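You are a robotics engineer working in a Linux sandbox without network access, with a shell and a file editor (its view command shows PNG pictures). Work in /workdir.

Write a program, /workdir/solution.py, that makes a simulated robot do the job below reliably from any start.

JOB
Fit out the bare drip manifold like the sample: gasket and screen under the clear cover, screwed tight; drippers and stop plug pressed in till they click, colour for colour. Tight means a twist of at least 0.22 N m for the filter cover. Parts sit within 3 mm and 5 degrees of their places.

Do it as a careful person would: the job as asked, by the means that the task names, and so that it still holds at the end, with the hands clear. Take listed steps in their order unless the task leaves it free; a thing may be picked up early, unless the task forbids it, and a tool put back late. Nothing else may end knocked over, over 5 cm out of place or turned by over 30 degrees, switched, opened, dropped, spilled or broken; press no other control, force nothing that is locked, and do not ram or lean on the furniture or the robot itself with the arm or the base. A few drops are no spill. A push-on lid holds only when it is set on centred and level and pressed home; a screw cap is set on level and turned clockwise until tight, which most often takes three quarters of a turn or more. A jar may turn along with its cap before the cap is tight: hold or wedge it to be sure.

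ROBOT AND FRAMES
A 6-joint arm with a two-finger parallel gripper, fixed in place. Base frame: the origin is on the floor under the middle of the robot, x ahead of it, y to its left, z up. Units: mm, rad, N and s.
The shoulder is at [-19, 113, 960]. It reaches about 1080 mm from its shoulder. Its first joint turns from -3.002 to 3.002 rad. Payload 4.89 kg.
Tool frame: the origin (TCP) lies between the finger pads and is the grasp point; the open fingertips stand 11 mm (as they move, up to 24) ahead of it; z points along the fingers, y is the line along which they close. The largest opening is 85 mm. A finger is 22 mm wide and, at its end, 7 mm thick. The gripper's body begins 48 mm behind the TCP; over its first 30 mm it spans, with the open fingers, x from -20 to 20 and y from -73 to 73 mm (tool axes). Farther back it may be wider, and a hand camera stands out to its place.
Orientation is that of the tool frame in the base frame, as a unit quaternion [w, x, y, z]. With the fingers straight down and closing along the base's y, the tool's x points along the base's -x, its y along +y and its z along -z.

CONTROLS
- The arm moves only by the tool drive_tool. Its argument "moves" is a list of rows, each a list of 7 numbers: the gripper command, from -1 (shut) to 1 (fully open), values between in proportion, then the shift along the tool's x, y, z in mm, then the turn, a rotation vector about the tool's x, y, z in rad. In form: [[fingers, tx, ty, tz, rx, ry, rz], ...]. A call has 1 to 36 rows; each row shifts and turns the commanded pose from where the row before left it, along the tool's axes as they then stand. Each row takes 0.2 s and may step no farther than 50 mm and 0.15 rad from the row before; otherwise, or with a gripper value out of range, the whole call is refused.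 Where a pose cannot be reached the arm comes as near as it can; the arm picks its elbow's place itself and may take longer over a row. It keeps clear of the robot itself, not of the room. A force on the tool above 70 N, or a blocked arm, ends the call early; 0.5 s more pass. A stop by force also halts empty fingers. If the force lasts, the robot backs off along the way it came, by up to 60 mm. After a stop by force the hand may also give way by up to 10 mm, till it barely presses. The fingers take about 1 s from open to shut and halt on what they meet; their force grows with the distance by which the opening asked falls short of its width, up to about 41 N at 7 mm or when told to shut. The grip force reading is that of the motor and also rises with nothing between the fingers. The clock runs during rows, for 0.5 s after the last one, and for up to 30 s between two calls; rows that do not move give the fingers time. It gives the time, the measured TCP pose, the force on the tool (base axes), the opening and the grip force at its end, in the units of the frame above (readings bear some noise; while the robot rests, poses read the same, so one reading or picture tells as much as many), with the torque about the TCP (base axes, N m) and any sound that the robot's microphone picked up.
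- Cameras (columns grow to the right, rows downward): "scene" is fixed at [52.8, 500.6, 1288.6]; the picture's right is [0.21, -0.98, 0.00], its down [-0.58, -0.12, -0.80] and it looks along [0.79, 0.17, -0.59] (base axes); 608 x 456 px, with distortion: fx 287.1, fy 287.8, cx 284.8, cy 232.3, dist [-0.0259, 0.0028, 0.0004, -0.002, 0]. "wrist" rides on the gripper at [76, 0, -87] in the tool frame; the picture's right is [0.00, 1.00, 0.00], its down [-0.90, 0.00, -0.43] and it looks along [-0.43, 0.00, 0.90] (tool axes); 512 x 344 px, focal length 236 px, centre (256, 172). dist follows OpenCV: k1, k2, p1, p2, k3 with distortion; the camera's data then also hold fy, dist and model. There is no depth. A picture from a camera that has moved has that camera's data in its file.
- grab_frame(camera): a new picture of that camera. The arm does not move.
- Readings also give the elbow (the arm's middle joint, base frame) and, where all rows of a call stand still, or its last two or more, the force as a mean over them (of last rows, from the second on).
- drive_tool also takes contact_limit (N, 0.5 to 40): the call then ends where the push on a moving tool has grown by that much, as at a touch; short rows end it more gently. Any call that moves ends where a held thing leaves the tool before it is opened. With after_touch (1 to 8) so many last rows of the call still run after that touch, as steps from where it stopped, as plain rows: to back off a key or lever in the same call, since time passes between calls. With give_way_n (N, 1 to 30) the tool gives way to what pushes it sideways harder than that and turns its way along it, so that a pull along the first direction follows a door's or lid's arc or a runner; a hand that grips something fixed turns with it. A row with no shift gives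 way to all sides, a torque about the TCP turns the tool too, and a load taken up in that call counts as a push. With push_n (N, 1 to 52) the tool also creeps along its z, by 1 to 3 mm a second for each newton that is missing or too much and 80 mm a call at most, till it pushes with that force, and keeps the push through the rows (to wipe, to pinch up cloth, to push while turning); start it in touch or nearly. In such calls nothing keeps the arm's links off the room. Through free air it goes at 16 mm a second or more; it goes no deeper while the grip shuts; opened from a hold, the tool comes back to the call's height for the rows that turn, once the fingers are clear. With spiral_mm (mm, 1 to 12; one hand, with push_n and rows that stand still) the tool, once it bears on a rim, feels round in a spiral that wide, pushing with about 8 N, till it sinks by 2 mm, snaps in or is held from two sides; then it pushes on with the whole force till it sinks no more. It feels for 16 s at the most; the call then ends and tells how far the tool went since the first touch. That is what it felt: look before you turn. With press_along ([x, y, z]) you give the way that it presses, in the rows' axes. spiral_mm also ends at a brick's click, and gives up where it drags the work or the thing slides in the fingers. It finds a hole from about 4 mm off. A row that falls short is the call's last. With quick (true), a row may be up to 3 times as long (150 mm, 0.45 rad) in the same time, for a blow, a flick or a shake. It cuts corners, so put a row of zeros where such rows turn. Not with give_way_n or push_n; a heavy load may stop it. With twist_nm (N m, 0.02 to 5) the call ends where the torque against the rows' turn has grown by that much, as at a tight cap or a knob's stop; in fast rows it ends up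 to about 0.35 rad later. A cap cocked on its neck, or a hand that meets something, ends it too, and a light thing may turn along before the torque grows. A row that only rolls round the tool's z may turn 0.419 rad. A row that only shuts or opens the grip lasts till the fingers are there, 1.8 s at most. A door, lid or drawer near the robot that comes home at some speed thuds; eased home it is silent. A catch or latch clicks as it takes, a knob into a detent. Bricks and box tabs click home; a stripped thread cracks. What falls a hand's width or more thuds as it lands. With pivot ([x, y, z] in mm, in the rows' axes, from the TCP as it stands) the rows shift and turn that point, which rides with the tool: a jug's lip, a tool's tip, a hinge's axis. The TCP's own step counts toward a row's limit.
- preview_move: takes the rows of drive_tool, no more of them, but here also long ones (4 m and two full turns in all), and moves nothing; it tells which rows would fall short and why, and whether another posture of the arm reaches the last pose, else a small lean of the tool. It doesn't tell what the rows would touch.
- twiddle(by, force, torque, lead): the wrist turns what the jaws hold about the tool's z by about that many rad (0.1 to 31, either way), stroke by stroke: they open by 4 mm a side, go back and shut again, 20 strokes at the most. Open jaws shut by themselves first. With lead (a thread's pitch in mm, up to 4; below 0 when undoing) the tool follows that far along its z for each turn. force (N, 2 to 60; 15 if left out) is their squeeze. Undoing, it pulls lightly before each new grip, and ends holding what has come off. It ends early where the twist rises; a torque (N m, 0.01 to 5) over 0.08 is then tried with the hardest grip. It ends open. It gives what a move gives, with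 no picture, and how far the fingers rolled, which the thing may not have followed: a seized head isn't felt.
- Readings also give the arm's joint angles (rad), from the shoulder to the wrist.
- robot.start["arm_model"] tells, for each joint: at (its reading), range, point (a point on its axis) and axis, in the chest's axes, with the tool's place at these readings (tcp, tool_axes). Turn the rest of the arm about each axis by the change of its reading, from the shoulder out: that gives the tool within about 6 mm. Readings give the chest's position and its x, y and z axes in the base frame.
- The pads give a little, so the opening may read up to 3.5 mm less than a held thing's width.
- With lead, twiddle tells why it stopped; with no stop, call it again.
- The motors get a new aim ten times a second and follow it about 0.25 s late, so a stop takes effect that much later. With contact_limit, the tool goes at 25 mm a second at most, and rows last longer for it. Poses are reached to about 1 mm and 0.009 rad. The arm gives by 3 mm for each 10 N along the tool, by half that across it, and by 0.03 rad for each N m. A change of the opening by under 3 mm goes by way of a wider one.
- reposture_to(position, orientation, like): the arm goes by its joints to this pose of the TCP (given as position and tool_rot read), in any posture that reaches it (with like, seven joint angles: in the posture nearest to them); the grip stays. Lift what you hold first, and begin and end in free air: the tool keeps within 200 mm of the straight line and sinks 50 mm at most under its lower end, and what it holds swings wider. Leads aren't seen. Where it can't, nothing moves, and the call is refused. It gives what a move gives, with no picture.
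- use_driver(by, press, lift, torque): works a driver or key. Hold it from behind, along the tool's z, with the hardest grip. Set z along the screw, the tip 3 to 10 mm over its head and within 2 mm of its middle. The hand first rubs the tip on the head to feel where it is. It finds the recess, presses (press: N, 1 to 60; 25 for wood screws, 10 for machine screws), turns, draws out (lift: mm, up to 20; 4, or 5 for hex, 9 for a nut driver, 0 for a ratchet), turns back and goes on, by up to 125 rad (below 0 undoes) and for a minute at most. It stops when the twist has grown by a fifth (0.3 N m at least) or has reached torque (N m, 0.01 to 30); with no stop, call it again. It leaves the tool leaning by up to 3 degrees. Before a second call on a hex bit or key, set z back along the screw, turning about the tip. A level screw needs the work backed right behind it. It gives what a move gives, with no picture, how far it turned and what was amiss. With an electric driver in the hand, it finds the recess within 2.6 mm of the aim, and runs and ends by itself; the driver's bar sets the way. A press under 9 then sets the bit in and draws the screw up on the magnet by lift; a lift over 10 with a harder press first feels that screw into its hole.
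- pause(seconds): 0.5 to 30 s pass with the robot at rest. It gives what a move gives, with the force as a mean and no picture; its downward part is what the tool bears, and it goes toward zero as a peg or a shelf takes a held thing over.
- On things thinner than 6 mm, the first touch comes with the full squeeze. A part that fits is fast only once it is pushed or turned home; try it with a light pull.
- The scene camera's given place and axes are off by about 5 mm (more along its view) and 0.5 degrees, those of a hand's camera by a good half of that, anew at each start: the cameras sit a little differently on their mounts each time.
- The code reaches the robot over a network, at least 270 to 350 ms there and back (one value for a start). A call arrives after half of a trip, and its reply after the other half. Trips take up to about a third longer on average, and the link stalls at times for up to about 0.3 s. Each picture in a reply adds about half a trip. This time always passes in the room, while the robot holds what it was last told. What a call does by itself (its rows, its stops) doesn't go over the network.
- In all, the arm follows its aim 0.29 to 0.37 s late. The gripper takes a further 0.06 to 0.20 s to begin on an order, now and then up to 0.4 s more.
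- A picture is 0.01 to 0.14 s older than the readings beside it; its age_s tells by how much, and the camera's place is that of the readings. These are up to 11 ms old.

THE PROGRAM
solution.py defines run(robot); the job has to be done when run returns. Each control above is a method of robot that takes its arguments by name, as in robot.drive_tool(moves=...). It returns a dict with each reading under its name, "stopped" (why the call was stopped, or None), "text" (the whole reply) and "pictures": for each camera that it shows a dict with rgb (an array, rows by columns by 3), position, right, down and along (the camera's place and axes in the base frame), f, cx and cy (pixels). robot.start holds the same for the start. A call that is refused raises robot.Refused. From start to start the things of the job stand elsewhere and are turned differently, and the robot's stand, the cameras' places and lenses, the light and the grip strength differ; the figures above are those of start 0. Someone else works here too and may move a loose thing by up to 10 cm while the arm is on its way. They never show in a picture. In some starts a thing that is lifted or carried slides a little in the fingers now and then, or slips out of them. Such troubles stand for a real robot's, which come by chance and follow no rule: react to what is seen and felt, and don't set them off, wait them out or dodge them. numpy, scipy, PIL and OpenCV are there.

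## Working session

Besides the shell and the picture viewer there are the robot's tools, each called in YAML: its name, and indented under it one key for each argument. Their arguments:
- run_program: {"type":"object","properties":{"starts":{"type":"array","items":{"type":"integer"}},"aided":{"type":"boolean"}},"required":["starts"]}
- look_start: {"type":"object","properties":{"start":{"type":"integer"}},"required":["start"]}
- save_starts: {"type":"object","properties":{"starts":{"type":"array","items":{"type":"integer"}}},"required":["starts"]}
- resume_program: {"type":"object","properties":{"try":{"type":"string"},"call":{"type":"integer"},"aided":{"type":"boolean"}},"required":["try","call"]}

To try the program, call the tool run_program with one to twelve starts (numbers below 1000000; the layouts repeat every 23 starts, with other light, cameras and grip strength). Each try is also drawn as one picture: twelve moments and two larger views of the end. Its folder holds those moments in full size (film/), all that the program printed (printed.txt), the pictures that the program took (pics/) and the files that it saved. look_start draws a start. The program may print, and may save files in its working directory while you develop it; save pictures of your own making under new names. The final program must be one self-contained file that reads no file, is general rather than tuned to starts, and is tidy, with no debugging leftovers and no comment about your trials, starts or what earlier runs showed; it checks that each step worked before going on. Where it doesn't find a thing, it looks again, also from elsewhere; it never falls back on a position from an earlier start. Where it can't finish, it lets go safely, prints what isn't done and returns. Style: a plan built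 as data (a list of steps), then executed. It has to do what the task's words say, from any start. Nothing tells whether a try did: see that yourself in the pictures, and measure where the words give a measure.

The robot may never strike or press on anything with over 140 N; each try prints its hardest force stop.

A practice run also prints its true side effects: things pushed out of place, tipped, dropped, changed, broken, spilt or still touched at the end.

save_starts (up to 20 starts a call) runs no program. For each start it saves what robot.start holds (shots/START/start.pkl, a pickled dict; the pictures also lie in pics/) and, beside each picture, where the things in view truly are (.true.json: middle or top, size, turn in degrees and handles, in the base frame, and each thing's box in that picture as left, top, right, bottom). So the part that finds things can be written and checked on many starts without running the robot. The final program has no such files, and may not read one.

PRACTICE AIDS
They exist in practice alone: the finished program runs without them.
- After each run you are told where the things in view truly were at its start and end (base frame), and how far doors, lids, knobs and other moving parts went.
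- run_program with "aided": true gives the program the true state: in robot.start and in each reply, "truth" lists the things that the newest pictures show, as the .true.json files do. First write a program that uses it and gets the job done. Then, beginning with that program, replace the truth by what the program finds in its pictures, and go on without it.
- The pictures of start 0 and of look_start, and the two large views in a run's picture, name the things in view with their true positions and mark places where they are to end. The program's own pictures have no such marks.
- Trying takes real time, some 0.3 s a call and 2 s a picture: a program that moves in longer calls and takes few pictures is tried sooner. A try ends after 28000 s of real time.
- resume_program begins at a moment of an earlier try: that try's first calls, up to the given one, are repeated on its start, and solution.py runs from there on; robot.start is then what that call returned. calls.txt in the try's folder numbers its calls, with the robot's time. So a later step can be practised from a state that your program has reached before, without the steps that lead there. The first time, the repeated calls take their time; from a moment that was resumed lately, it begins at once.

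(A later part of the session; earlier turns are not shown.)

```bash
cd /workdir; cat src/p1_*.py src/p2_*.py
```

```text
# ---------------------------------------------------------------- pictures

class View:
    """A picture and its camera. mount is the shift and the turn that correct the camera's given place."""

    def __init__(self, picture, mount=None, opening=None):
        self.rgb = np.asarray(picture["rgb"], np.float32)
        self.size = np.array(self.rgb.shape[1::-1])
        left, _, right = np.linalg.svd(np.array([picture[k] for k in ("right", "down", "along")]).T)
        self.given_axes, self.given_place = left @ right, np.array(picture["position"], float)
        self.focal = np.array([picture["f"], picture.get("fy", picture["f"])])
        self.centre = np.array([picture["cx"], picture["cy"]]) - 0.5
        self.distortion = picture.get("dist")
        self.hidden = np.zeros(self.rgb.shape[:2], bool) if opening is None else self.finger_mask(opening)
        self.correct(np.zeros(6) if mount is None else mount)
        self.grain = cache(lambda: edge_grain(self.rgb))

    def correct(self, mount):
        self.place = self.given_place + self.given_axes @ mount[:3]
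        self.axes = self.given_axes @ turned(mount[3:])

    def finger_mask(self, opening):
        mask = np.zeros(self.rgb.shape[:2], np.uint8)
        gap, top = 0.95 * opening - 8, np.interp(opening, [16, 51, 85], [176, 180, 192])
        for side in (-1, 1):
            outline = [(gap, top), (gap + 42, top), (gap + 95, 245), (gap + 190, 285), (260, 300), (260, 400),
                       (0, 400), (0, 318), (gap + 22, 318), (gap + 22, 275), (gap, 250)]
            cv2.fillPoly(mask, [np.int32([(self.centre[0] + side * u, v) for u, v in outline])], 1)
        return mask.astype(bool)

    def hide(self, points):
        """Leaves out the part of the picture that a solid with these corners fills."""
        mask = np.zeros(self.rgb.shape[:2], np.uint8)
        cv2.fillConvexPoly(mask, cv2.convexHull(np.int32(np.clip(self.project(points), -2000, 2000))), 1)
        self.hidden |= ndimage.binary_dilation(mask, iterations=4)

    def project(self, points):
        local = (points - self.place) @ self.axes
        xy = local[..., :2] / np.maximum(local[..., 2:], 1e-3)
        if self.distortion is not None:
            r2 = np.minimum((xy ** 2).sum(-1, keepdims=True), 4.0)
            xy = xy * (1 + self.distortion[0] * r2 + self.distortion[1] * r2 ** 2)
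        return xy * self.focal + self.centre

    def on_plane(self, pixels, z):
        xy = (pixels - self.centre) / self.focal
        rays = np.concatenate([xy, np.ones_like(xy[..., :1])], -1) @ self.axes.T
        return self.place + rays * (z - self.place[2]) / rays[..., 2:]

    def shows(self, pixels, margin=2):
        inside = ((pixels >= margin) & (pixels < self.size - 1 - margin)).all(-1)
        index = np.where(inside[..., None], pixels, 0).astype(int)
        return inside & ~self.hidden[index[..., 1], index[..., 0]]

    def sample(self, pixels, image=None):
        image = self.rgb if image is None else image
        grid = np.clip(pixels, -10, 5000).astype(np.float32).reshape(-1, 2)
        count = len(grid)
        grid = np.resize(grid, (count // 256 + 1, 256, 2))
        values = cv2.remap(image, grid, None, cv2.INTER_LINEAR, borderMode=cv2.BORDER_REPLICATE)
        return values.reshape(-1, *image.shape[2:])[:count].reshape(*pixels.shape[:-1], *image.shape[2:])

    def colours(self, points):
        """The colours that the picture has at these places, and whether it shows them."""
        pixels = self.project(points)
        return self.sample(pixels), self.shows(pixels)


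def edge_grain(rgb):
    """The direction of the edge at each pixel as the cosine and sine of twice its normal's angle; 0 where plain."""
    smooth = cv2.GaussianBlur(np.sqrt(rgb + 8), (0, 0), 0.7)
    gx, gy = (cv2.Sobel(smooth, -1, *order, scale=1 / 8) for order in ((1, 0), (0, 1)))
    energy = (gx * gx + gy * gy).sum(-1) + 0.3 ** 2
    return np.stack([(gx * gx - gy * gy).sum(-1) / energy, 2 * (gx * gy).sum(-1) / energy], -1)


def level_grid(centre, half, step, z):
    """A square of points at height z."""
    ticks = np.arange(-half, half + step / 2, step)
    x, y = np.meshgrid(centre[0] + ticks, centre[1] + ticks)
    return np.stack([x, y, np.full_like(x, z)], -1)


def hue_saturation_value(rgb):
    hsv = cv2.cvtColor(np.asarray(rgb, np.float32).reshape(-1, 1, 3), cv2.COLOR_RGB2HSV)
    return np.moveaxis(hsv.reshape(np.shape(rgb)), -1, 0)


def is_wood(rgb):
    hue, saturation, value = hue_saturation_value(rgb)
    return (hue > 14) & (hue < 46) & (saturation > 0.42) & (value > 70)


def peaks(score, spacing, count):
    """Indices of the highest local maxima, the best first."""
    found = np.argwhere((score == ndimage.maximum_filter(score, spacing)) & (score > 0))
    return [tuple(i) for i in found[np.argsort(-score[tuple(found.T)])[:count]]]


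def likely_spots(view, hand):
    """Dark patches on wood within reach, as the fixed camera shows them; those near the hand come first."""
    grid = level_grid((0, 0), 1200, 8, USUAL_TABLE + 15)
    rgb, shown = view.colours(grid)
    wood = is_wood(rgb) & shown
    dark = shown & ~wood & (rgb.max(-1) < 0.55 * np.median(rgb[wood].max(-1) if wood.any() else 200))
    share = lambda mask, mm: ndimage.gaussian_filter(mask.astype(float), mm / 8)
    score = np.minimum(share(dark, 60), 0.4) * share(wood, 130) / (share(shown, 130) + 0.1)
    score *= np.abs(flat_distance(grid, SHOULDER) - 750) < 200
    score *= np.exp(-wrap(np.arctan2(grid[..., 1], grid[..., 0]) - bearing(hand)) ** 2 / 2)
    return [grid[i] for i in peaks(score, 31, 3)]


# ---------------------------------------------------------------- outlines and their fit to pictures

def segment(a, b, count):
    """Points along a line, and its tangents there."""
    a, b = np.array(a, float), np.array(b, float)
    return a + (np.arange(count)[:, None] + 0.5) / count * (b - a), np.tile(unit(b - a), (count, 1))


def joined(curves):
    return tuple(np.vstack(arrays) for arrays in zip(*curves))


def behind(points, eye, drums):
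    """Which points are hidden from eye by drums (radius, bottom, top) that stand round the frame's z."""
    rays, hidden = eye - points, np.zeros(len(points), bool)
    nearest = -(points[:, :2] * rays[:, :2]).sum(1) / ((rays[:, :2] ** 2).sum(1) + 1e-9)
    for radius, bottom, top in drums:
        ends = (np.array([[bottom + 0.3], [top - 0.3]]) - points[:, 2]) / (rays[:, 2] + 1e-9)
        first, last = np.sort(np.clip(ends, 0, 1), axis=0)
        passing = points + np.clip(nearest, first, last)[:, None] * rays
        hidden |= (last > first) & (np.hypot(passing[:, 0], passing[:, 1]) < radius - 0.3)
    return hidden


def edges_near(view, points, tangents, reach):
    """The picture's edges within reach pixels of an outline: their pixels, normals and whether there is one."""
    pixels = view.project(points)
    along = view.project(points + 0.1 * tangents) - pixels
    along /= np.linalg.norm(along, axis=1, keepdims=True) + 1e-9
    normals = along[:, ::-1] * [1, -1]
    steps = np.arange(-reach - 1.5, reach + 1.6, 0.25)
    profile = np.mean([view.sample(pixels[:, None] + steps[:, None] * normals[:, None] + k * along[:, None])
                       for k in (-0.7, 0, 0.7)], axis=0)
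    slope = np.linalg.norm(ndimage.gaussian_filter1d(profile, 2, axis=1, order=1), axis=2) * 4
    clear = slope > 2.0 + 0.025 * profile.mean(2)
    crest = clear & (slope >= np.roll(slope, 1, 1)) & (slope > np.roll(slope, -1, 1)) & (np.abs(steps) <= reach)
    best = (crest * np.sqrt(slope) * np.exp(-(steps / reach) ** 2)).argmax(1)
    before, top, after = (slope[np.arange(len(best)), best + k] for k in (-1, 0, 1))
    offset = steps[best] + 0.125 * (after - before) / np.maximum(2 * top - before - after, 1e-6)
    return pixels + offset[:, None] * normals, normals, crest.any(1) & view.shows(pixels)


def seen_outline(view, outline, origin, axes):
    """What the view can show of a thing's outline, in the thing's own frame."""
    points, tangents = outline((view.place - origin) @ axes)
    shown = view.shows(view.project(origin + points @ axes.T))
    return points[shown], tangents[shown]


def fit_outline(views, outline, pose, start, stiffness, reaches=(3.5, 2.0, 1.5)):
    """Varies x till the outline at pose(x) lies on the pictures' edges; also gives the share of it that does.

    stiffness holds each number of x to its start, in pixels for each of its units.
    """
    x = start = np.array(start, float)
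    stiffness = np.asarray(stiffness, float)
    for reach in reaches:
        (origin, axes), matches, total = pose(x), [], 0
        for view in views:
            points, tangents = seen_outline(view, outline, origin, axes)
            if len(points):
                pixels, normals, found = edges_near(view, origin + points @ axes.T, tangents @ axes.T, reach)
                matches.append((view, points[found], pixels[found], normals[found]))
                total += len(points)
        if not matches:
            return x, 0.0

        def misses(y):
            origin, axes = pose(y)
            return np.concatenate([((view.project(origin + points @ axes.T) - pixels) * normals).sum(1)
                                   for view, points, pixels, normals in matches])

        x = least_squares(lambda y: np.r_[misses(y), (y - start) * stiffness], x, loss="cauchy",
                          f_scale=0.25 * reach, x_scale="jac", max_nfev=12).x
    return x, (np.abs(misses(x)) < 0.8).sum() / max(total, 20)


def edge_agreement(views, outline, origin, axes, shifts):
    """For each shift, how well the pictures' edges run along the outline; 1 at best."""
    score, count = np.zeros(len(shifts)), 0
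    for view in views:
        points, tangents = seen_outline(view, outline, origin, axes)
        points, tangents = origin + points @ axes.T, tangents @ axes.T
        along = view.project(points + 0.1 * tangents) - view.project(points)
        angle = 2 * np.arctan2(along[:, 1], along[:, 0]) + np.pi
        pixels = view.project(points + shifts[:, None])
        grain = view.sample(pixels, view.grain())
        score += ((grain[..., 0] * np.cos(angle) + grain[..., 1] * np.sin(angle)) * view.shows(pixels)).sum(1)
        count += len(points)
    return score / max(count, 20)


def ring_score(views, grid, radii):
    """For each point of a level grid, how well edges run round it at these radii in all views; 1 at best."""
    step = grid[0, 1, 0] - grid[0, 0, 0]
    total, count = 0.0, 0.0
    for view in views:
        rgb, shown = view.colours(grid)
        shown = ndimage.binary_erosion(shown, iterations=2)
        total, count = total + edge_grain(rgb) * shown[..., None], count + shown
    total /= np.maximum(count, min(len(views), 2))[..., None]
    ring = level_grid((0, 0), step * np.ceil(max(radii) / step + 2), step, 0.0)
    weight = sum(np.exp(-((np.hypot(ring[..., 0], ring[..., 1]) - radius) / step) ** 2) for radius in radii)
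    angle = 2 * np.arctan2(ring[..., 1], ring[..., 0])
    return sum(cv2.filter2D(total[..., k], -1, weight * wave(angle) / weight.sum())
               for k, wave in enumerate((np.cos, np.sin)))


# ---------------------------------------------------------------- the manifolds in pictures

def manifold_outline(eye, fitted=()):
    """The edges of a manifold that show from eye, in its frame; fitted lists the shapes on it and their feet."""
    (near, far), wide, bar = BASE_SPAN, BASE_HALF_WIDTH, BAR_HALF_WIDTH
    curves = [circle([along, 0, DECK], PORT_RADIUS, 14) for along in PORTS]
    curves += [circle([0, 0, z], r) for r, z in ((BORE_RADIUS, NECK_TOP), (NECK_RADIUS, NECK_TOP), (HOUSING_RADIUS, DECK))]
    curves += [segment([35, v, DECK], [BAR_END, v, DECK], 22) for v in (-bar, bar)]
    curves += [segment([BAR_END, -bar, DECK], [BAR_END, bar, DECK], 8)]
    for v in (-wide, wide):
        z = BASE_TOP * ((eye[1] - v) * v < 0)
        curves.append(segment([near, v, z], [far, v, z], 30))
    for u in (near, far):
        z = BASE_TOP * ((eye[0] - u) * u < 0)
        curves.append(segment([u, -wide, z], [u, wide, z], 12))
    for shape, foot in fitted:
        points, tangents = shape.outline(eye - foot)
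        curves.append((points + foot, tangents))
    points, tangents = joined(curves)
    hidden = behind(points, eye, [(HOUSING_RADIUS, 0, DECK), (NECK_RADIUS, 0, NECK_TOP)])
    for shape, foot in fitted:
        hidden |= behind(points - foot, eye - foot, shape.drums + shape.blurred)
    for z in (14.0, 23.0, DECK - 1):
        u, v, _ = (points + (eye - points) * (z - points[:, 2:]) / (eye[2] - points[:, 2:])).T
        hidden |= (np.abs(v) < bar + 1) & (u > 0) & (u < far + 1) & (points[:, 2] < z)
    return points[~hidden], tangents[~hidden]


def fit_manifold(views, frame, fitted=(), pivot=90.0, yaw_stiffness=3.0):
    """The manifold's place near the given one, and the share of its outline that the pictures bear out."""
    def placed(x):
        return Frame(at_height(x[:2], frame.origin[2]) - pivot * heading(x[2]), x[2])

    x, share = fit_outline(views, partial(manifold_outline, fitted=fitted), lambda x: placed(x).pose,
                           [*frame.at(pivot)[:2], frame.yaw], [0.05, 0.05, yaw_stiffness])
    return placed(x), share


def off_by_whole_ports(views, frame, fitted, leeway):
    """Whether the pictures bear the manifold out better further along its row: all ports look alike."""
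    def agreement(along):
        return edge_agreement(views, partial(manifold_outline, fitted=fitted), frame.at(along), frame.pose[1], NO_SHIFT)[0]

    return any(agreement(side * along) > agreement(0.0) + leeway for along in PORTS[1:5] - PORTS[0] for side in (-1, 1))


def dark_bars(view, table):
    """The middles of long dark things that lie on wood."""
    grid = level_grid(view.on_plane(view.centre, table), 700, 5, table + 15)
    rgb, shown = view.colours(grid)
    wood = is_wood(rgb) & shown
    if wood.mean() < 0.005:
        return []
    dark = shown & ~is_wood(rgb) & (rgb.max(-1) < 0.65 * np.median(rgb[wood].max(-1)))
    patch = level_grid((0, 0), 170, 5, 0.0)
    score = 0.0
    for yaw in np.radians(np.arange(0, 180, 12)):
        u, v, _ = np.abs(np.moveaxis(Frame(np.zeros(3), yaw).local(patch), -1, 0))
        inside, around = (u < 120) & (v < 30), (u < 155) & (v < 62) & ((u > 132) | (v > 42))
        share = lambda mask, area: (cv2.filter2D(np.float32(mask), -1, area / area.sum()) /
                                    np.maximum(cv2.filter2D(np.float32(shown), -1, area / area.sum()), 0.7))
        score = np.maximum(score, share(dark, inside) ** 2 * np.minimum(share(wood, around), 0.6))
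    return [grid[i] for i in peaks(score - 0.12, 41, 2)]


def holes(view, around, z):
    """The middles of port-sized dark spots at height z."""
    grid = level_grid(around, 230, 0.8, z)
    rgb, shown = view.colours(grid)
    light = cv2.GaussianBlur(np.log(rgb.mean(-1) + 12), (0, 0), 1.6)
    rim = np.round(circle(np.zeros(3), 7.5, 12)[0][:, :2]).astype(int)
    depth = np.min([np.roll(light, step, (0, 1)) for step in rim], axis=0) - light
    return np.reshape([grid[i] for i in peaks((depth - 0.15) * shown, 11, 60)], (-1, 3))


def rows_of_seven(points, slack):
    """Yields the indices of seven points that are lined up like ports, in both directions."""
    if len(points) < len(PORTS):
        return
    tree, length = cKDTree(points[:, :2]), PORTS[-1] - PORTS[0]
    for first, last in np.argwhere(np.abs(flat_distance(points[:, None], points) - length) < slack * length):
        off, index = tree.query(np.linspace(points[first, :2], points[last, :2], len(PORTS)))
        if off.max() < 2.5:
            yield index


def frame_of_row(points, table):
    yaw = bearing(points[-1] - points[0])
    return Frame(at_height(points.mean(0) - PORTS.mean() * heading(yaw), table), yaw)


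def right_way_round(views, frame):
    """How much darker it is round the filter than beyond the last port."""
    def dark_share(along):
        dark = []
        for view in views:
            rgb, shown = view.colours(frame.at(*np.meshgrid(along, np.linspace(-28, 28, 9)), BASE_TOP))
            dark += list((~is_wood(rgb) & (rgb.max(-1) < 150))[shown])
        return np.mean(dark) if len(dark) > 10 else 0.5

    return dark_share(np.linspace(-28, 30, 9)) - dark_share(np.linspace(228, 285, 9))


def find_bare_manifold(view, around, table):
    """The manifold with seven empty ports; their spacing in the picture tells its height."""
    points, fits = holes(view, around, table + DECK), []
    for index in rows_of_seven(points, 0.12):
        row = points[index]
        row = view.place + (row - view.place) * (PORTS[-1] - PORTS[0]) / flat_distance(row[0], row[-1])
        fits.append(fit_manifold([view], frame_of_row(row, row[0, 2] - DECK)))
    frame, share = max(fits, key=lambda fit: fit[1] + right_way_round([view], fit[0]), default=(None, 0.0))
    return frame if share > 0.5 else None


def calibrate(views, frame):
    """The camera's true mount and the manifold's true place, from several views of it."""
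    found = [(view, find_bare_manifold(view, frame.at(100), frame.origin[2])) for view in views]
    found = [(view, own) for view, own in found if own and flat_distance(own.origin, frame.origin) < 22]
    if len(found) < 4:
        raise Setback("too few views show the bare manifold")
    marks = ([0, 0, 0, PORTS[0], PORTS[-1], 200, 200], [-30, 0, 30, 0, 0, -30, 30], [11, 49, 11, 34, 34, 11, 11])
    seen = [(view, view.project(own.at(*marks))) for view, own in found]
    stiffness = [0.05] * 3 + [25] * 3 + [0.001] * 4

    def placed(x):
        for view, _ in seen:
            view.correct(x[:6])
        return Frame(x[6:9], x[9])

    def misses(x):
        points = placed(x).at(*marks)
        return np.concatenate([(view.project(points) - pixels).ravel() for view, pixels in seen])

    start = np.r_[np.zeros(6), frame.origin, frame.yaw]
    x = least_squares(lambda x: np.r_[misses(x), (x - start) * stiffness], start, loss="soft_l1", x_scale="jac").x
    x, share = fit_outline([view for view, _ in seen], manifold_outline, lambda x: placed(x).pose, x, stiffness)
    if share < 0.5:
        raise Setback("the views of the manifold do not agree")
    return x[:6], Frame(x[6:9], x[9])
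```

```bash
cd /workdir; cat src/p0_*.py src/p3_*.py
```

```text
"""Fits out a bare drip manifold like the sample beside it.

Units are mm, rad and N; places are in the robot's base frame.
"""
from dataclasses import dataclass
from functools import cache, partial
from itertools import product

import cv2
import numpy as np
from scipy import ndimage
from scipy.optimize import least_squares
from scipy.spatial import cKDTree
from scipy.spatial.transform import Rotation

UP, UPRIGHT, NO_SHIFT, QUARTER = np.array([0.0, 0.0, 1.0]), np.eye(3), np.zeros((1, 3)), np.pi / 2

# The manifold: heights over the table, lengths from the filter's axis along the row of ports.
USUAL_TABLE = 740.0
PORTS = 56.0 + 24.0 * np.arange(7)
PORT_RADIUS, DECK = 3.3, 33.8
BORE_RADIUS, NECK_RADIUS, NECK_TOP, HOUSING_RADIUS = 11.25, 18.0, 49.0, 27.7
BASE_SPAN, BASE_HALF_WIDTH, BASE_TOP = (-33.5, 213.3), 34.7, 11.0
BAR_END, BAR_HALF_WIDTH, INLET_END, INLET_TOP = 211.8, 13.0, 42.0, 30.0
THREAD_PITCH, TIGHTENING_TORQUE = 2.0, 0.3  # the torque is in N m; 0.22 counts as tight

# The wooden stands: half their length, half their width and their height. The rest's ridge is left out.
HOLDER, HOLDER_HOLES, GASKET_REST = (124.0, 18.0, 14.0), 36.0 * np.arange(-3, 4), (32.0, 32.0, 8.0)

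# The hand's camera, in the tool frame.
CAMERA_AT = np.array([76.0, 0.0, -87.0])
CAMERA_AXES = np.array([[0.0, 1.0, 0.0], [-0.9023, 0.0, -0.4311], [-0.4311, 0.0, 0.9023]]).T
LINE_OF_SIGHT = np.array([-0.267, 0.0, 0.964])  # through the part of the picture that the fingers never hide

# The arm.
SHOULDER = np.array([60.0, 0.0, 960.0])
TOOL_LENGTH, WRIST_OFFSET, WRIST_LINK, JOINT_RADIUS = 242.0, 134.0, 100.0, 65.0
LONGEST_STRETCH, ROLL_LIMIT = 806.0, 3.0
WIDE_OPEN = 85.0
LOWEST_PITCH = np.radians(-30)  # keeps the camera off the table
HEADROOM = 112.0  # over the table: clear of all that stands round the work

# Where the camera looks for loose parts: along the bare manifold and to its left.
SWEEP = ((-110, -70), (90, -90), (290, -60), (270, 140), (90, 170), (-70, 270), (-110, 130))


class Setback(Exception):
    """A step has not worked; it may be tried afresh."""


# ---------------------------------------------------------------- geometry

def unit(v):
    return v / np.linalg.norm(v, axis=-1, keepdims=True)


def dot(a, b):
    return (a * b).sum(-1)


def heading(yaw):
    return np.stack([np.cos(yaw), np.sin(yaw), np.zeros_like(yaw)], -1)


def bearing(v):
    return np.arctan2(v[..., 1], v[..., 0])


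def wrap(angle):
    return (angle + np.pi) % (2 * np.pi) - np.pi


def turned(rotvec):
    return Rotation.from_rotvec(rotvec).as_matrix()


def flat_distance(a, b):
    return np.linalg.norm((np.asarray(a)[..., :2] - np.asarray(b)[..., :2]), axis=-1)


def at_height(point, z):
    return np.array([point[0], point[1], z])


def tool_axes(yaw, pitch):
    """Fingers down, the camera behind them as seen along yaw; pitch lifts the camera over the fingers."""
    c, s, cp, sp = np.cos(yaw), np.sin(yaw), np.cos(pitch), np.sin(pitch)
    return np.array([[-c * cp, -s, -c * sp], [-s * cp, c, -s * sp], [sp, 0.0, -cp]])


def tipped(yaw, tilt):
    """The axes of a part that is tipped by tilt, its foot toward yaw."""
    return turned(-tilt * heading(yaw + QUARTER))


def yaw_and_pitch(axes):
    return np.arctan2(-axes[0, 1], axes[1, 1]), np.arctan2(axes[2, 0], -axes[2, 2])


def circle(centre, radius, count=32):
    """Points round a level circle, and its tangents there."""
    angles = np.arange(count) * 2 * np.pi / count
    outward = np.c_[np.cos(angles), np.sin(angles), np.zeros(count)]
    return centre + radius * outward, np.cross(UP, outward)


@dataclass
class Frame:
    """Where a long thing stands; for a manifold, the foot of its filter's axis and the way to its ports."""
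    origin: np.ndarray
    yaw: float

    @property
    def pose(self):
        return self.origin, np.array([heading(self.yaw), heading(self.yaw + QUARTER), UP]).T

    def at(self, along, left=0.0, up=0.0):
        return self.origin + np.stack(np.broadcast_arrays(along, left, up), -1) @ self.pose[1].T

    def local(self, points):
        return (points - self.origin) @ self.pose[1]



# ---------------------------------------------------------------- the parts

@dataclass(frozen=True)
class Shape:
    """A round part. Heights count from its foot; drums are (radius, bottom, top), rims (radius, height)."""
    drums: tuple
    rims: tuple = ()
    blurred: tuple = ()  # drums that hide what is behind them but have no sharp outline
    clear: tuple = ()  # drums that can be seen through
    coloured: int = 1  # so many of the first drums have the part's colour
    tilts: tuple = ()  # at which it comes to rest when it topples

    solids = property(lambda self: self.drums + self.blurred + self.clear)
    radius = property(lambda self: self.drums[0][0])
    height = property(lambda self: max(top for _, _, top in self.solids))
    face = property(lambda self: self.drums[0][2])  # the height of the face that shows its colour
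    middle = property(lambda self: np.mean(self.drums[0][1:]))  # and the height of that drum's middle

    def outline(self, eye):
        """The edges that show from eye, in the part's frame."""
        curves, off_axis = [], max(np.hypot(*eye[:2]), 1e-6)
        for radius, bottom, top in self.drums:
            for z, open_to_view in ((bottom, eye[2] < bottom), (top, eye[2] > top)):
                points, tangents = circle([0, 0, z], radius, int(16 + radius))
                facing = open_to_view | (points[:, :2] @ eye[:2] > radius ** 2)
                curves.append((points[facing], tangents[facing]))
            if off_axis > radius + 0.2 * abs(eye[2]):
                for side in (-1, 1):
                    foot = radius * heading(bearing(eye) + side * np.arccos(radius / off_axis))
                    curves.append(segment(foot + bottom * UP, foot + top * UP, int(1 + (top - bottom) / 4)))
        curves += [circle([0, 0, z], radius, int(16 + radius)) for radius, z in self.rims if (eye[2] > z) == (z > 0)]
        points, tangents = joined(curves)
        hidden = behind(points, eye, self.drums + self.blurred)
        return points[~hidden], tangents[~hidden]

    def skin(self, eye, drums):
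        """Points on these of its drums that face eye, in the part's frame."""
        points = [np.zeros((0, 3))]
        for radius, bottom, top in drums:
            for z in np.linspace(bottom + 1.5, top - 1.5, 3):
                side = circle(z * UP, radius, 16)[0]
                points.append(side[dot(side * [1, 1, 0], unit(eye - side)) > 0.5 * radius])
            points += [circle(z * UP, radius - 1.5, 12)[0] for z, out in ((bottom, -1), (top, 1))
                       if out * unit(eye - z * UP)[2] > 0.4]
        points = np.vstack(points)
        return points[~behind(points, eye, self.drums)]

    def surface(self, foot):
        return np.vstack([circle(foot + z * UP, radius, 16)[0] for radius, *ends in self.solids for z in ends])


@dataclass(frozen=True)
class Kind:
    """What the eye and the hand have to know of a part. Its foot's heights count from the table."""
    shape: Shape
    face_edges: tuple  # radii
    face_middle: float  # the radius at which its colour is read
    stands: tuple  # heights of its foot when it is loose
    entry: float  # the height of its foot when it meets the manifold
    landing: float  # the height of its foot when the hand can let go
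    seat: float  # the height of its foot when it is home
    fingertips: float  # how far over its foot the fingers end
    waist: float  # how far from its foot it is gripped when it has toppled
    width: float  # the opening that reads when it is held
    opening: float  # the opening that goes round it
    sure_score: float = 0.72  # a sighting of it toppled is taken for true if it scores more

    def foot_in_hand(self, pitch):
        """Where its foot is in the tool frame when it is held upright with the tool at this pitch."""
        lowest_corner = np.array([-11.0 * np.sign(pitch), 0.0, fingertip(self.width)])
        aside = np.sign(pitch) * (11 * np.cos(pitch) - min(10 * abs(np.tan(pitch)), 3.0))
        return lowest_corner + np.array([-aside, 0.0, -self.fingertips]) @ tool_axes(0.0, pitch)

    def toppled_foot_in_hand(self, pitch, tilt, foot_height):
        """The same for a part that has toppled by tilt, with its foot that high over the table."""
        overlap = min(foot_height + self.waist * np.cos(tilt) - 1.5, 12.0)
        waist = (fingertip(self.width) - (overlap - 11 * abs(np.sin(pitch))) / np.cos(pitch)) * UP
        return waist - self.waist * tool_axes(0.0, pitch + tilt)[2]


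GASKET = Kind(Shape(((25.5, 0, 4),), rims=((18.75, 4),)), (18.75, 25.5), 22.0,
              stands=(12, 0), entry=NECK_TOP, landing=37.0, seat=34.0, fingertips=-2.0, waist=2.0, width=50.9, opening=66.0)
SCREEN = Kind(Shape(((10.5, 0, 58),), rims=((7.85, 58), (7.85, 0))), (7.85, 10.5), 9.2,
              stands=(0,), entry=NECK_TOP, landing=34.0, seat=34.0, fingertips=38.0, waist=36.0, width=20.0, opening=38.0)
COVER = Kind(Shape(((24.3, 0, 14),), rims=((18.5, 14),), clear=((22.0, 14, 60),)), (18.5, 24.3), 21.5,
             stands=(0,), entry=NECK_TOP, landing=43.0, seat=38.0, fingertips=33.0, waist=36.0, width=43.6, opening=64.0,
             sure_score=0.6)
PRESS_IN = Kind(Shape(((7.7, 10, 24),), blurred=((3.0, 24, 36), (3.0, 0, 10))), (7.7,), 5.3,
                stands=(0, 4), entry=DECK, landing=24.0, seat=24.0, fingertips=12.5, waist=17.0, width=15.5, opening=28.0)

WHOLE_SCREEN = Shape(((10.5, 50, 58), (10.5, 0, 8), (10.2, 8, 50)), SCREEN.shape.rims, coloured=2, tilts=(QUARTER,))
WHOLE_COVER = Shape(((24.3, 0, 14), (22.0, 14, 60)), ((18.5, 0),), tilts=(QUARTER, np.pi))
WHOLE_DRIPPER = Shape(((7.7, 10, 24), (2.9, 0, 10), (2.4, 24, 36)), coloured=2, tilts=(QUARTER,))
WHOLE_PLUG = Shape(WHOLE_DRIPPER.drums[:2], coloured=2, tilts=(QUARTER, np.pi))


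def shade(rgb):
    """A colour as a point: its hue and saturation in the unit disc, and a little of its brightness."""
    hue, saturation, value = hue_saturation_value(rgb)
    return np.stack([saturation * np.cos(np.radians(hue)), saturation * np.sin(np.radians(hue)), value / 600], -1)


ORANGE, LIGHT_BLUE, DARK_GREY = shade([225, 115, 65]), shade([95, 150, 162]), shade([98, 100, 106])


@dataclass(eq=False)
class Part:
    name: str
    kind: Kind
    along: float  # where it belongs on the manifold
    shade: np.ndarray
    whole: Shape  # as it shows when it has toppled
    foot: np.ndarray = None  # where it stands, while it is loose and that is known
    yaw: float = 0.0
    tilt: float = 0.0  # a quarter turn when it lies, half a turn when it stands on its head
    last_seen: np.ndarray = None
    set_downs: int = 0  # since it last left the hand by chance
    fitted: bool = False

    axes = property(lambda self: tipped(self.yaw, self.tilt))
    seat = property(lambda self: np.array([self.along, 0.0, self.kind.seat]))
    points = property(lambda self: self.foot + self.whole.surface(np.zeros(3)) @ self.axes.T)

    def toppled_rests(self, table):
        """The ways in which it can rest when it has toppled: yaw, tilt and the height of its foot."""
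        return [(yaw, tilt, table + self.rest_height(tilt)) for tilt in self.whole.tilts
                for yaw in np.radians(np.arange(0, 360, 15 if tilt == QUARTER else 360))]

    def rest_height(self, tilt):
        """How high its foot is over the table when it rests on it at this tilt."""
        return -(self.whole.surface(np.zeros(3)) @ tipped(0.0, tilt)[2]).min()


def ring_colour(views, centre, radius):
    """The colour that the views mostly show round a level circle."""
    points, colours = circle(centre, radius, 16)[0], []
    for view in views:
        rgb, shown = view.colours(points)
        if shown.mean() > 0.6:
            colours.append(np.median(rgb[shown], axis=0))
    return np.median(colours, axis=0) if colours else np.zeros(3)


def shade_at(views, kind, foot):
    return shade(ring_colour(views, foot + kind.shape.face * UP, kind.face_middle))


def ring_candidates(views, around, half, z, radii, count):
    grid = level_grid(around, half, 1.2, z)
    return np.reshape([grid[i] for i in peaks(ring_score(views, grid, radii) - 0.2, 9, count)], (-1, 3))


def fit_upright(views, kind, foot, rise_stiffness=0.05):
    """The foot of an upright part near the given place, and the share of its outline that the pictures bear out."""
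    return fit_outline(views, kind.shape.outline, lambda x: (x, UPRIGHT), foot, [0.05, 0.05, rise_stiffness])


def colour_agreement(view, part, foot, axes, shifts):
    """For each shift, how much of the part's face, and of a short part's side, shows the part's colour; 1 at best."""
    shape, eye = part.kind.shape, (view.place - foot) @ axes
    radius, bottom, top = shape.drums[0]
    points = [circle(top * UP, max(radius - 1.2, part.kind.face_middle), 16)[0]] if eye[2] > top else []
    for z in (bottom + 1, top - 1) if top - bottom < 20 else (top - 1,):
        side = circle(z * UP, radius, 32)[0]
        points.append(side[side[:, :2] @ unit(eye[:2]) > 0.55 * radius])
    rgb, shown = view.colours(foot + np.vstack(points) @ axes.T + shifts[:, None])
    return (np.exp(-((shade(rgb) - part.shade) ** 2).sum(-1) / 0.3 ** 2) * shown).mean(1)


def fit_near(view, part, foot, shifts):
    """The foot of an upright part that lies off the given place by about one of the shifts, and the share borne out."""
    outline = part.kind.shape.outline
    score = edge_agreement([view], outline, foot, UPRIGHT, shifts) - 0.005 * np.linalg.norm(shifts, axis=1)
    score += (part.kind is not COVER) * colour_agreement(view, part, foot, UPRIGHT, shifts)
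    return fit_outline([view], outline, lambda x: (x, UPRIGHT), foot + shifts[score.argmax()], [0.3, 0.3, 20], (2.0, 1.5))


def roundness(views, kind, foot):
    """How well edges run round the face of an upright part at this place; 1 at best."""
    score = ring_score(views, level_grid(foot, 36, 1.2, foot[2] + kind.shape.face), kind.face_edges)
    return score[29:32, 29:32].max()


def standing_parts(views, kind, around, half, table):
    """Yields the foot of all that stands like a loose part of this kind, and how sure that is."""
    levels = [np.mean(kind.stands)] if np.ptp(kind.stands) < 5 else kind.stands
    faces = [ring_candidates(views, around, half, table + level + kind.shape.face, kind.face_edges,
                             36 if kind is PRESS_IN else 6) for level in levels]
    for face in np.vstack(faces):
        foot, share = fit_upright(views, kind, face - kind.shape.face * UP)
        stand = min(kind.stands, key=lambda height: abs(table + height - foot[2]))
        if share > 0.45 and abs(table + stand - foot[2]) < 3.5:
            foot, share = fit_upright(views, kind, at_height(foot, table + stand), rise_stiffness=20)
            sureness = (share + roundness(views, kind, foot)) / 2
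            if sureness > 0.55:
                yield foot, sureness


# ---------------------------------------------------------------- parts that may have toppled

def likeness(rgb, part):
    return np.exp(-((shade(rgb) - part.shade) ** 2).sum(-1) / 0.3 ** 2)


def colour_patches(views, part, grid):
    """The places on a level grid at which all views tend to show the toppled part's colour, and not the table's."""
    scores = [np.zeros(grid.shape[:2])]
    for tilt in part.whole.tilts:
        height = part.rest_height(tilt) + np.cos(tilt) * part.whole.middle + 4
        total, count = -1.0, 0.45
        for rgb, shown in (view.colours(grid + height * UP) for view in views):
            off = shade(rgb) - shade(cv2.medianBlur(np.uint8(rgb), 41))
            total += np.log(likeness(rgb, part) * np.minimum(np.linalg.norm(off, axis=-1) / 0.15, 1) + 0.1) * shown
            count += shown
        scores.append(ndimage.gaussian_filter(np.exp(total / count), part.whole.radius / 5))
    return [grid[i] for i in peaks(np.max(scores, axis=0) - 0.17, 13, 40)]


def colouring(views, part, foot, axes, shifts):
    """For each shift, how well the views show the part's colour where it has it at this pose, and there alone."""
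    shape, sums = part.whole, np.zeros((2, 2, len(shifts)))
    for view in views:
        for total, drums in zip(sums, (shape.drums[:shape.coloured], shape.drums[shape.coloured:])):
            points = shape.skin((view.place - foot) @ axes, drums)
            if len(points):
                rgb, shown = view.colours(foot + points @ axes.T + shifts[:, None])
                total += (likeness(rgb, part) * shown).sum(1), shown.sum(1)
    own, other = sums[:, 0] / (sums[:, 1] + 5)
    return own - 0.5 * other


@dataclass
class Sighting:
    foot: np.ndarray
    yaw: float
    tilt: float
    score: float  # about 1 at best


def resting_pose(views, part, near, rests):
    """The pose that the views bear out best, with the part near a place on one of the rests (yaw, tilt, foot's height)."""
    shape = part.whole
    shifts = level_grid((0, 0), 10, 1.0, 0.0).reshape(-1, 3) * max(shape.radius / 12, 1)

    def pose(x, tilt, z):
        axes = tipped(x[2], tilt)
        return at_height(x[:2] - shape.middle * axes[:2, 2], z), axes

    def scores(foot, axes, shifts):
        return edge_agreement(views, shape.outline, foot, axes, shifts) + 0.5 * colouring(views, part, foot, axes, shifts)

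    guesses, sightings = [], []
    for yaw, tilt, z in rests:
        score = scores(*pose(np.r_[near[:2], yaw], tilt, z), shifts)
        guesses.append((score.max(), np.r_[(near + shifts[score.argmax()])[:2], yaw], tilt, z))
    for _, x, tilt, z in sorted(guesses, key=lambda guess: -guess[0])[:6]:
        x, _ = fit_outline(views, shape.outline, partial(pose, tilt=tilt, z=z), x, [0.1, 0.1, 2], (2.5, 1.5))
        foot, axes = pose(x, tilt, z)
        sightings.append(Sighting(foot, x[2], tilt, scores(foot, axes, NO_SHIFT)[0]))
    return max(sightings, key=lambda sighting: sighting.score)


# ---------------------------------------------------------------- room for the hand

def clutter_heights(views, grid):
    """Where the table is, and how high things may stand on it: as high as no view shows its wood through them."""
    def counts(z):
        looks = [view.colours(grid + z * UP) for view in views]
        return sum(is_wood(rgb) & shown for rgb, shown in looks), sum(shown for _, shown in looks)

    wood, shown = counts(0)
    sure = ndimage.binary_opening((wood >= 2) & (wood > 0.6 * shown), iterations=2)
    table, heights = np.zeros(wood.shape, np.uint8), np.zeros(wood.shape)
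    if sure.any():
        cv2.fillConvexPoly(table, cv2.convexHull(np.int32(np.argwhere(sure)[:, ::-1])), 1)
    table = (table > 0) & (shown > 0)
    covered = ndimage.binary_opening(table & (wood == 0), iterations=4)
    covered = ndimage.distance_transform_edt(~covered) < 9
    for z in range(10, 100, 10):
        wood, shown = counts(z)
        heights[ndimage.binary_opening(covered & (shown > 0) & (wood == 0), iterations=2)] = z + 5
    return table, heights


def holder_outline(_eye):
    """The edges of the top of the drippers' holder, in its frame."""
    long, wide, top = HOLDER
    return joined([segment([-long, v, top], [long, v, top], 30) for v in (-wide, wide)]
                  + [segment([u, -wide, top], [u, wide, top], 10) for u in (-long, long)]
                  + [circle([along, 0, top], PORT_RADIUS, 6) for along in HOLDER_HOLES])


def find_holder(views, hole):
    """Where the holder stands, given the point of the table under one of its holes."""
    guesses = []
    for yaw in np.radians(np.arange(0, 180, 0.5)):
        shifts = np.outer(HOLDER_HOLES, heading(yaw))
        score = edge_agreement(views, holder_outline, *Frame(hole, yaw).pose, shifts)
        guesses.append((score.max(), Frame(hole + shifts[score.argmax()], yaw)))
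    return max(guesses, key=lambda guess: guess[0])[1]


def block_heights(grid, frame, size):
    return size[2] * (np.abs(frame.local(grid)[..., :2]) < size[:2]).all(-1)


def assembly_heights(grid, frame, shapes):
    """The heights of a manifold and of the shapes that stand at the given feet in its frame."""
    local = frame.local(grid)
    u, v = local[..., 0], local[..., 1]
    layers = [BASE_TOP * ((u > BASE_SPAN[0]) & (u < BASE_SPAN[1]) & (np.abs(v) < BASE_HALF_WIDTH)),
              DECK * ((u > 0) & (u < BAR_END) & (np.abs(v) < BAR_HALF_WIDTH)),
              DECK * (np.hypot(u, v) < HOUSING_RADIUS), NECK_TOP * (np.hypot(u, v) < NECK_RADIUS),
              INLET_TOP * ((np.abs(u) < 6) & (v > 0) & (v < INLET_END))]
    for shape, foot in shapes:
        spread = flat_distance(local, foot)
        layers += [(foot[2] + top) * (spread < radius) for radius, _, top in shape.solids]
    return np.max(layers, axis=0)


class Relief:
    """Heights on a level grid, and how near points come to them."""

    def __init__(self, grid, heights):
        self.corner, self.step = grid[0, 0], grid[0, 1, 0] - grid[0, 0, 0]
        distance = lambda mask: np.minimum(cv2.distanceTransform(np.uint8(mask), cv2.DIST_L2, 5), 100)
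        self.gaps = self.step * np.stack([distance(heights <= z) - distance(heights > z) for z in range(0, 112, 2)])

    def crowding(self, points):
        """Next to 0 where the points stay clear, 1 where one touches, more the deeper it goes."""
        x, y, z = np.moveaxis((points - self.corner) / [self.step, self.step, 2], -1, 0)
        gap = ndimage.map_coordinates(self.gaps, [np.floor(z), y, x], order=1, mode="nearest").min(-1) - 1
        return np.exp(-np.maximum(gap, 0) / 4) - np.minimum(gap, 0) / 3
```

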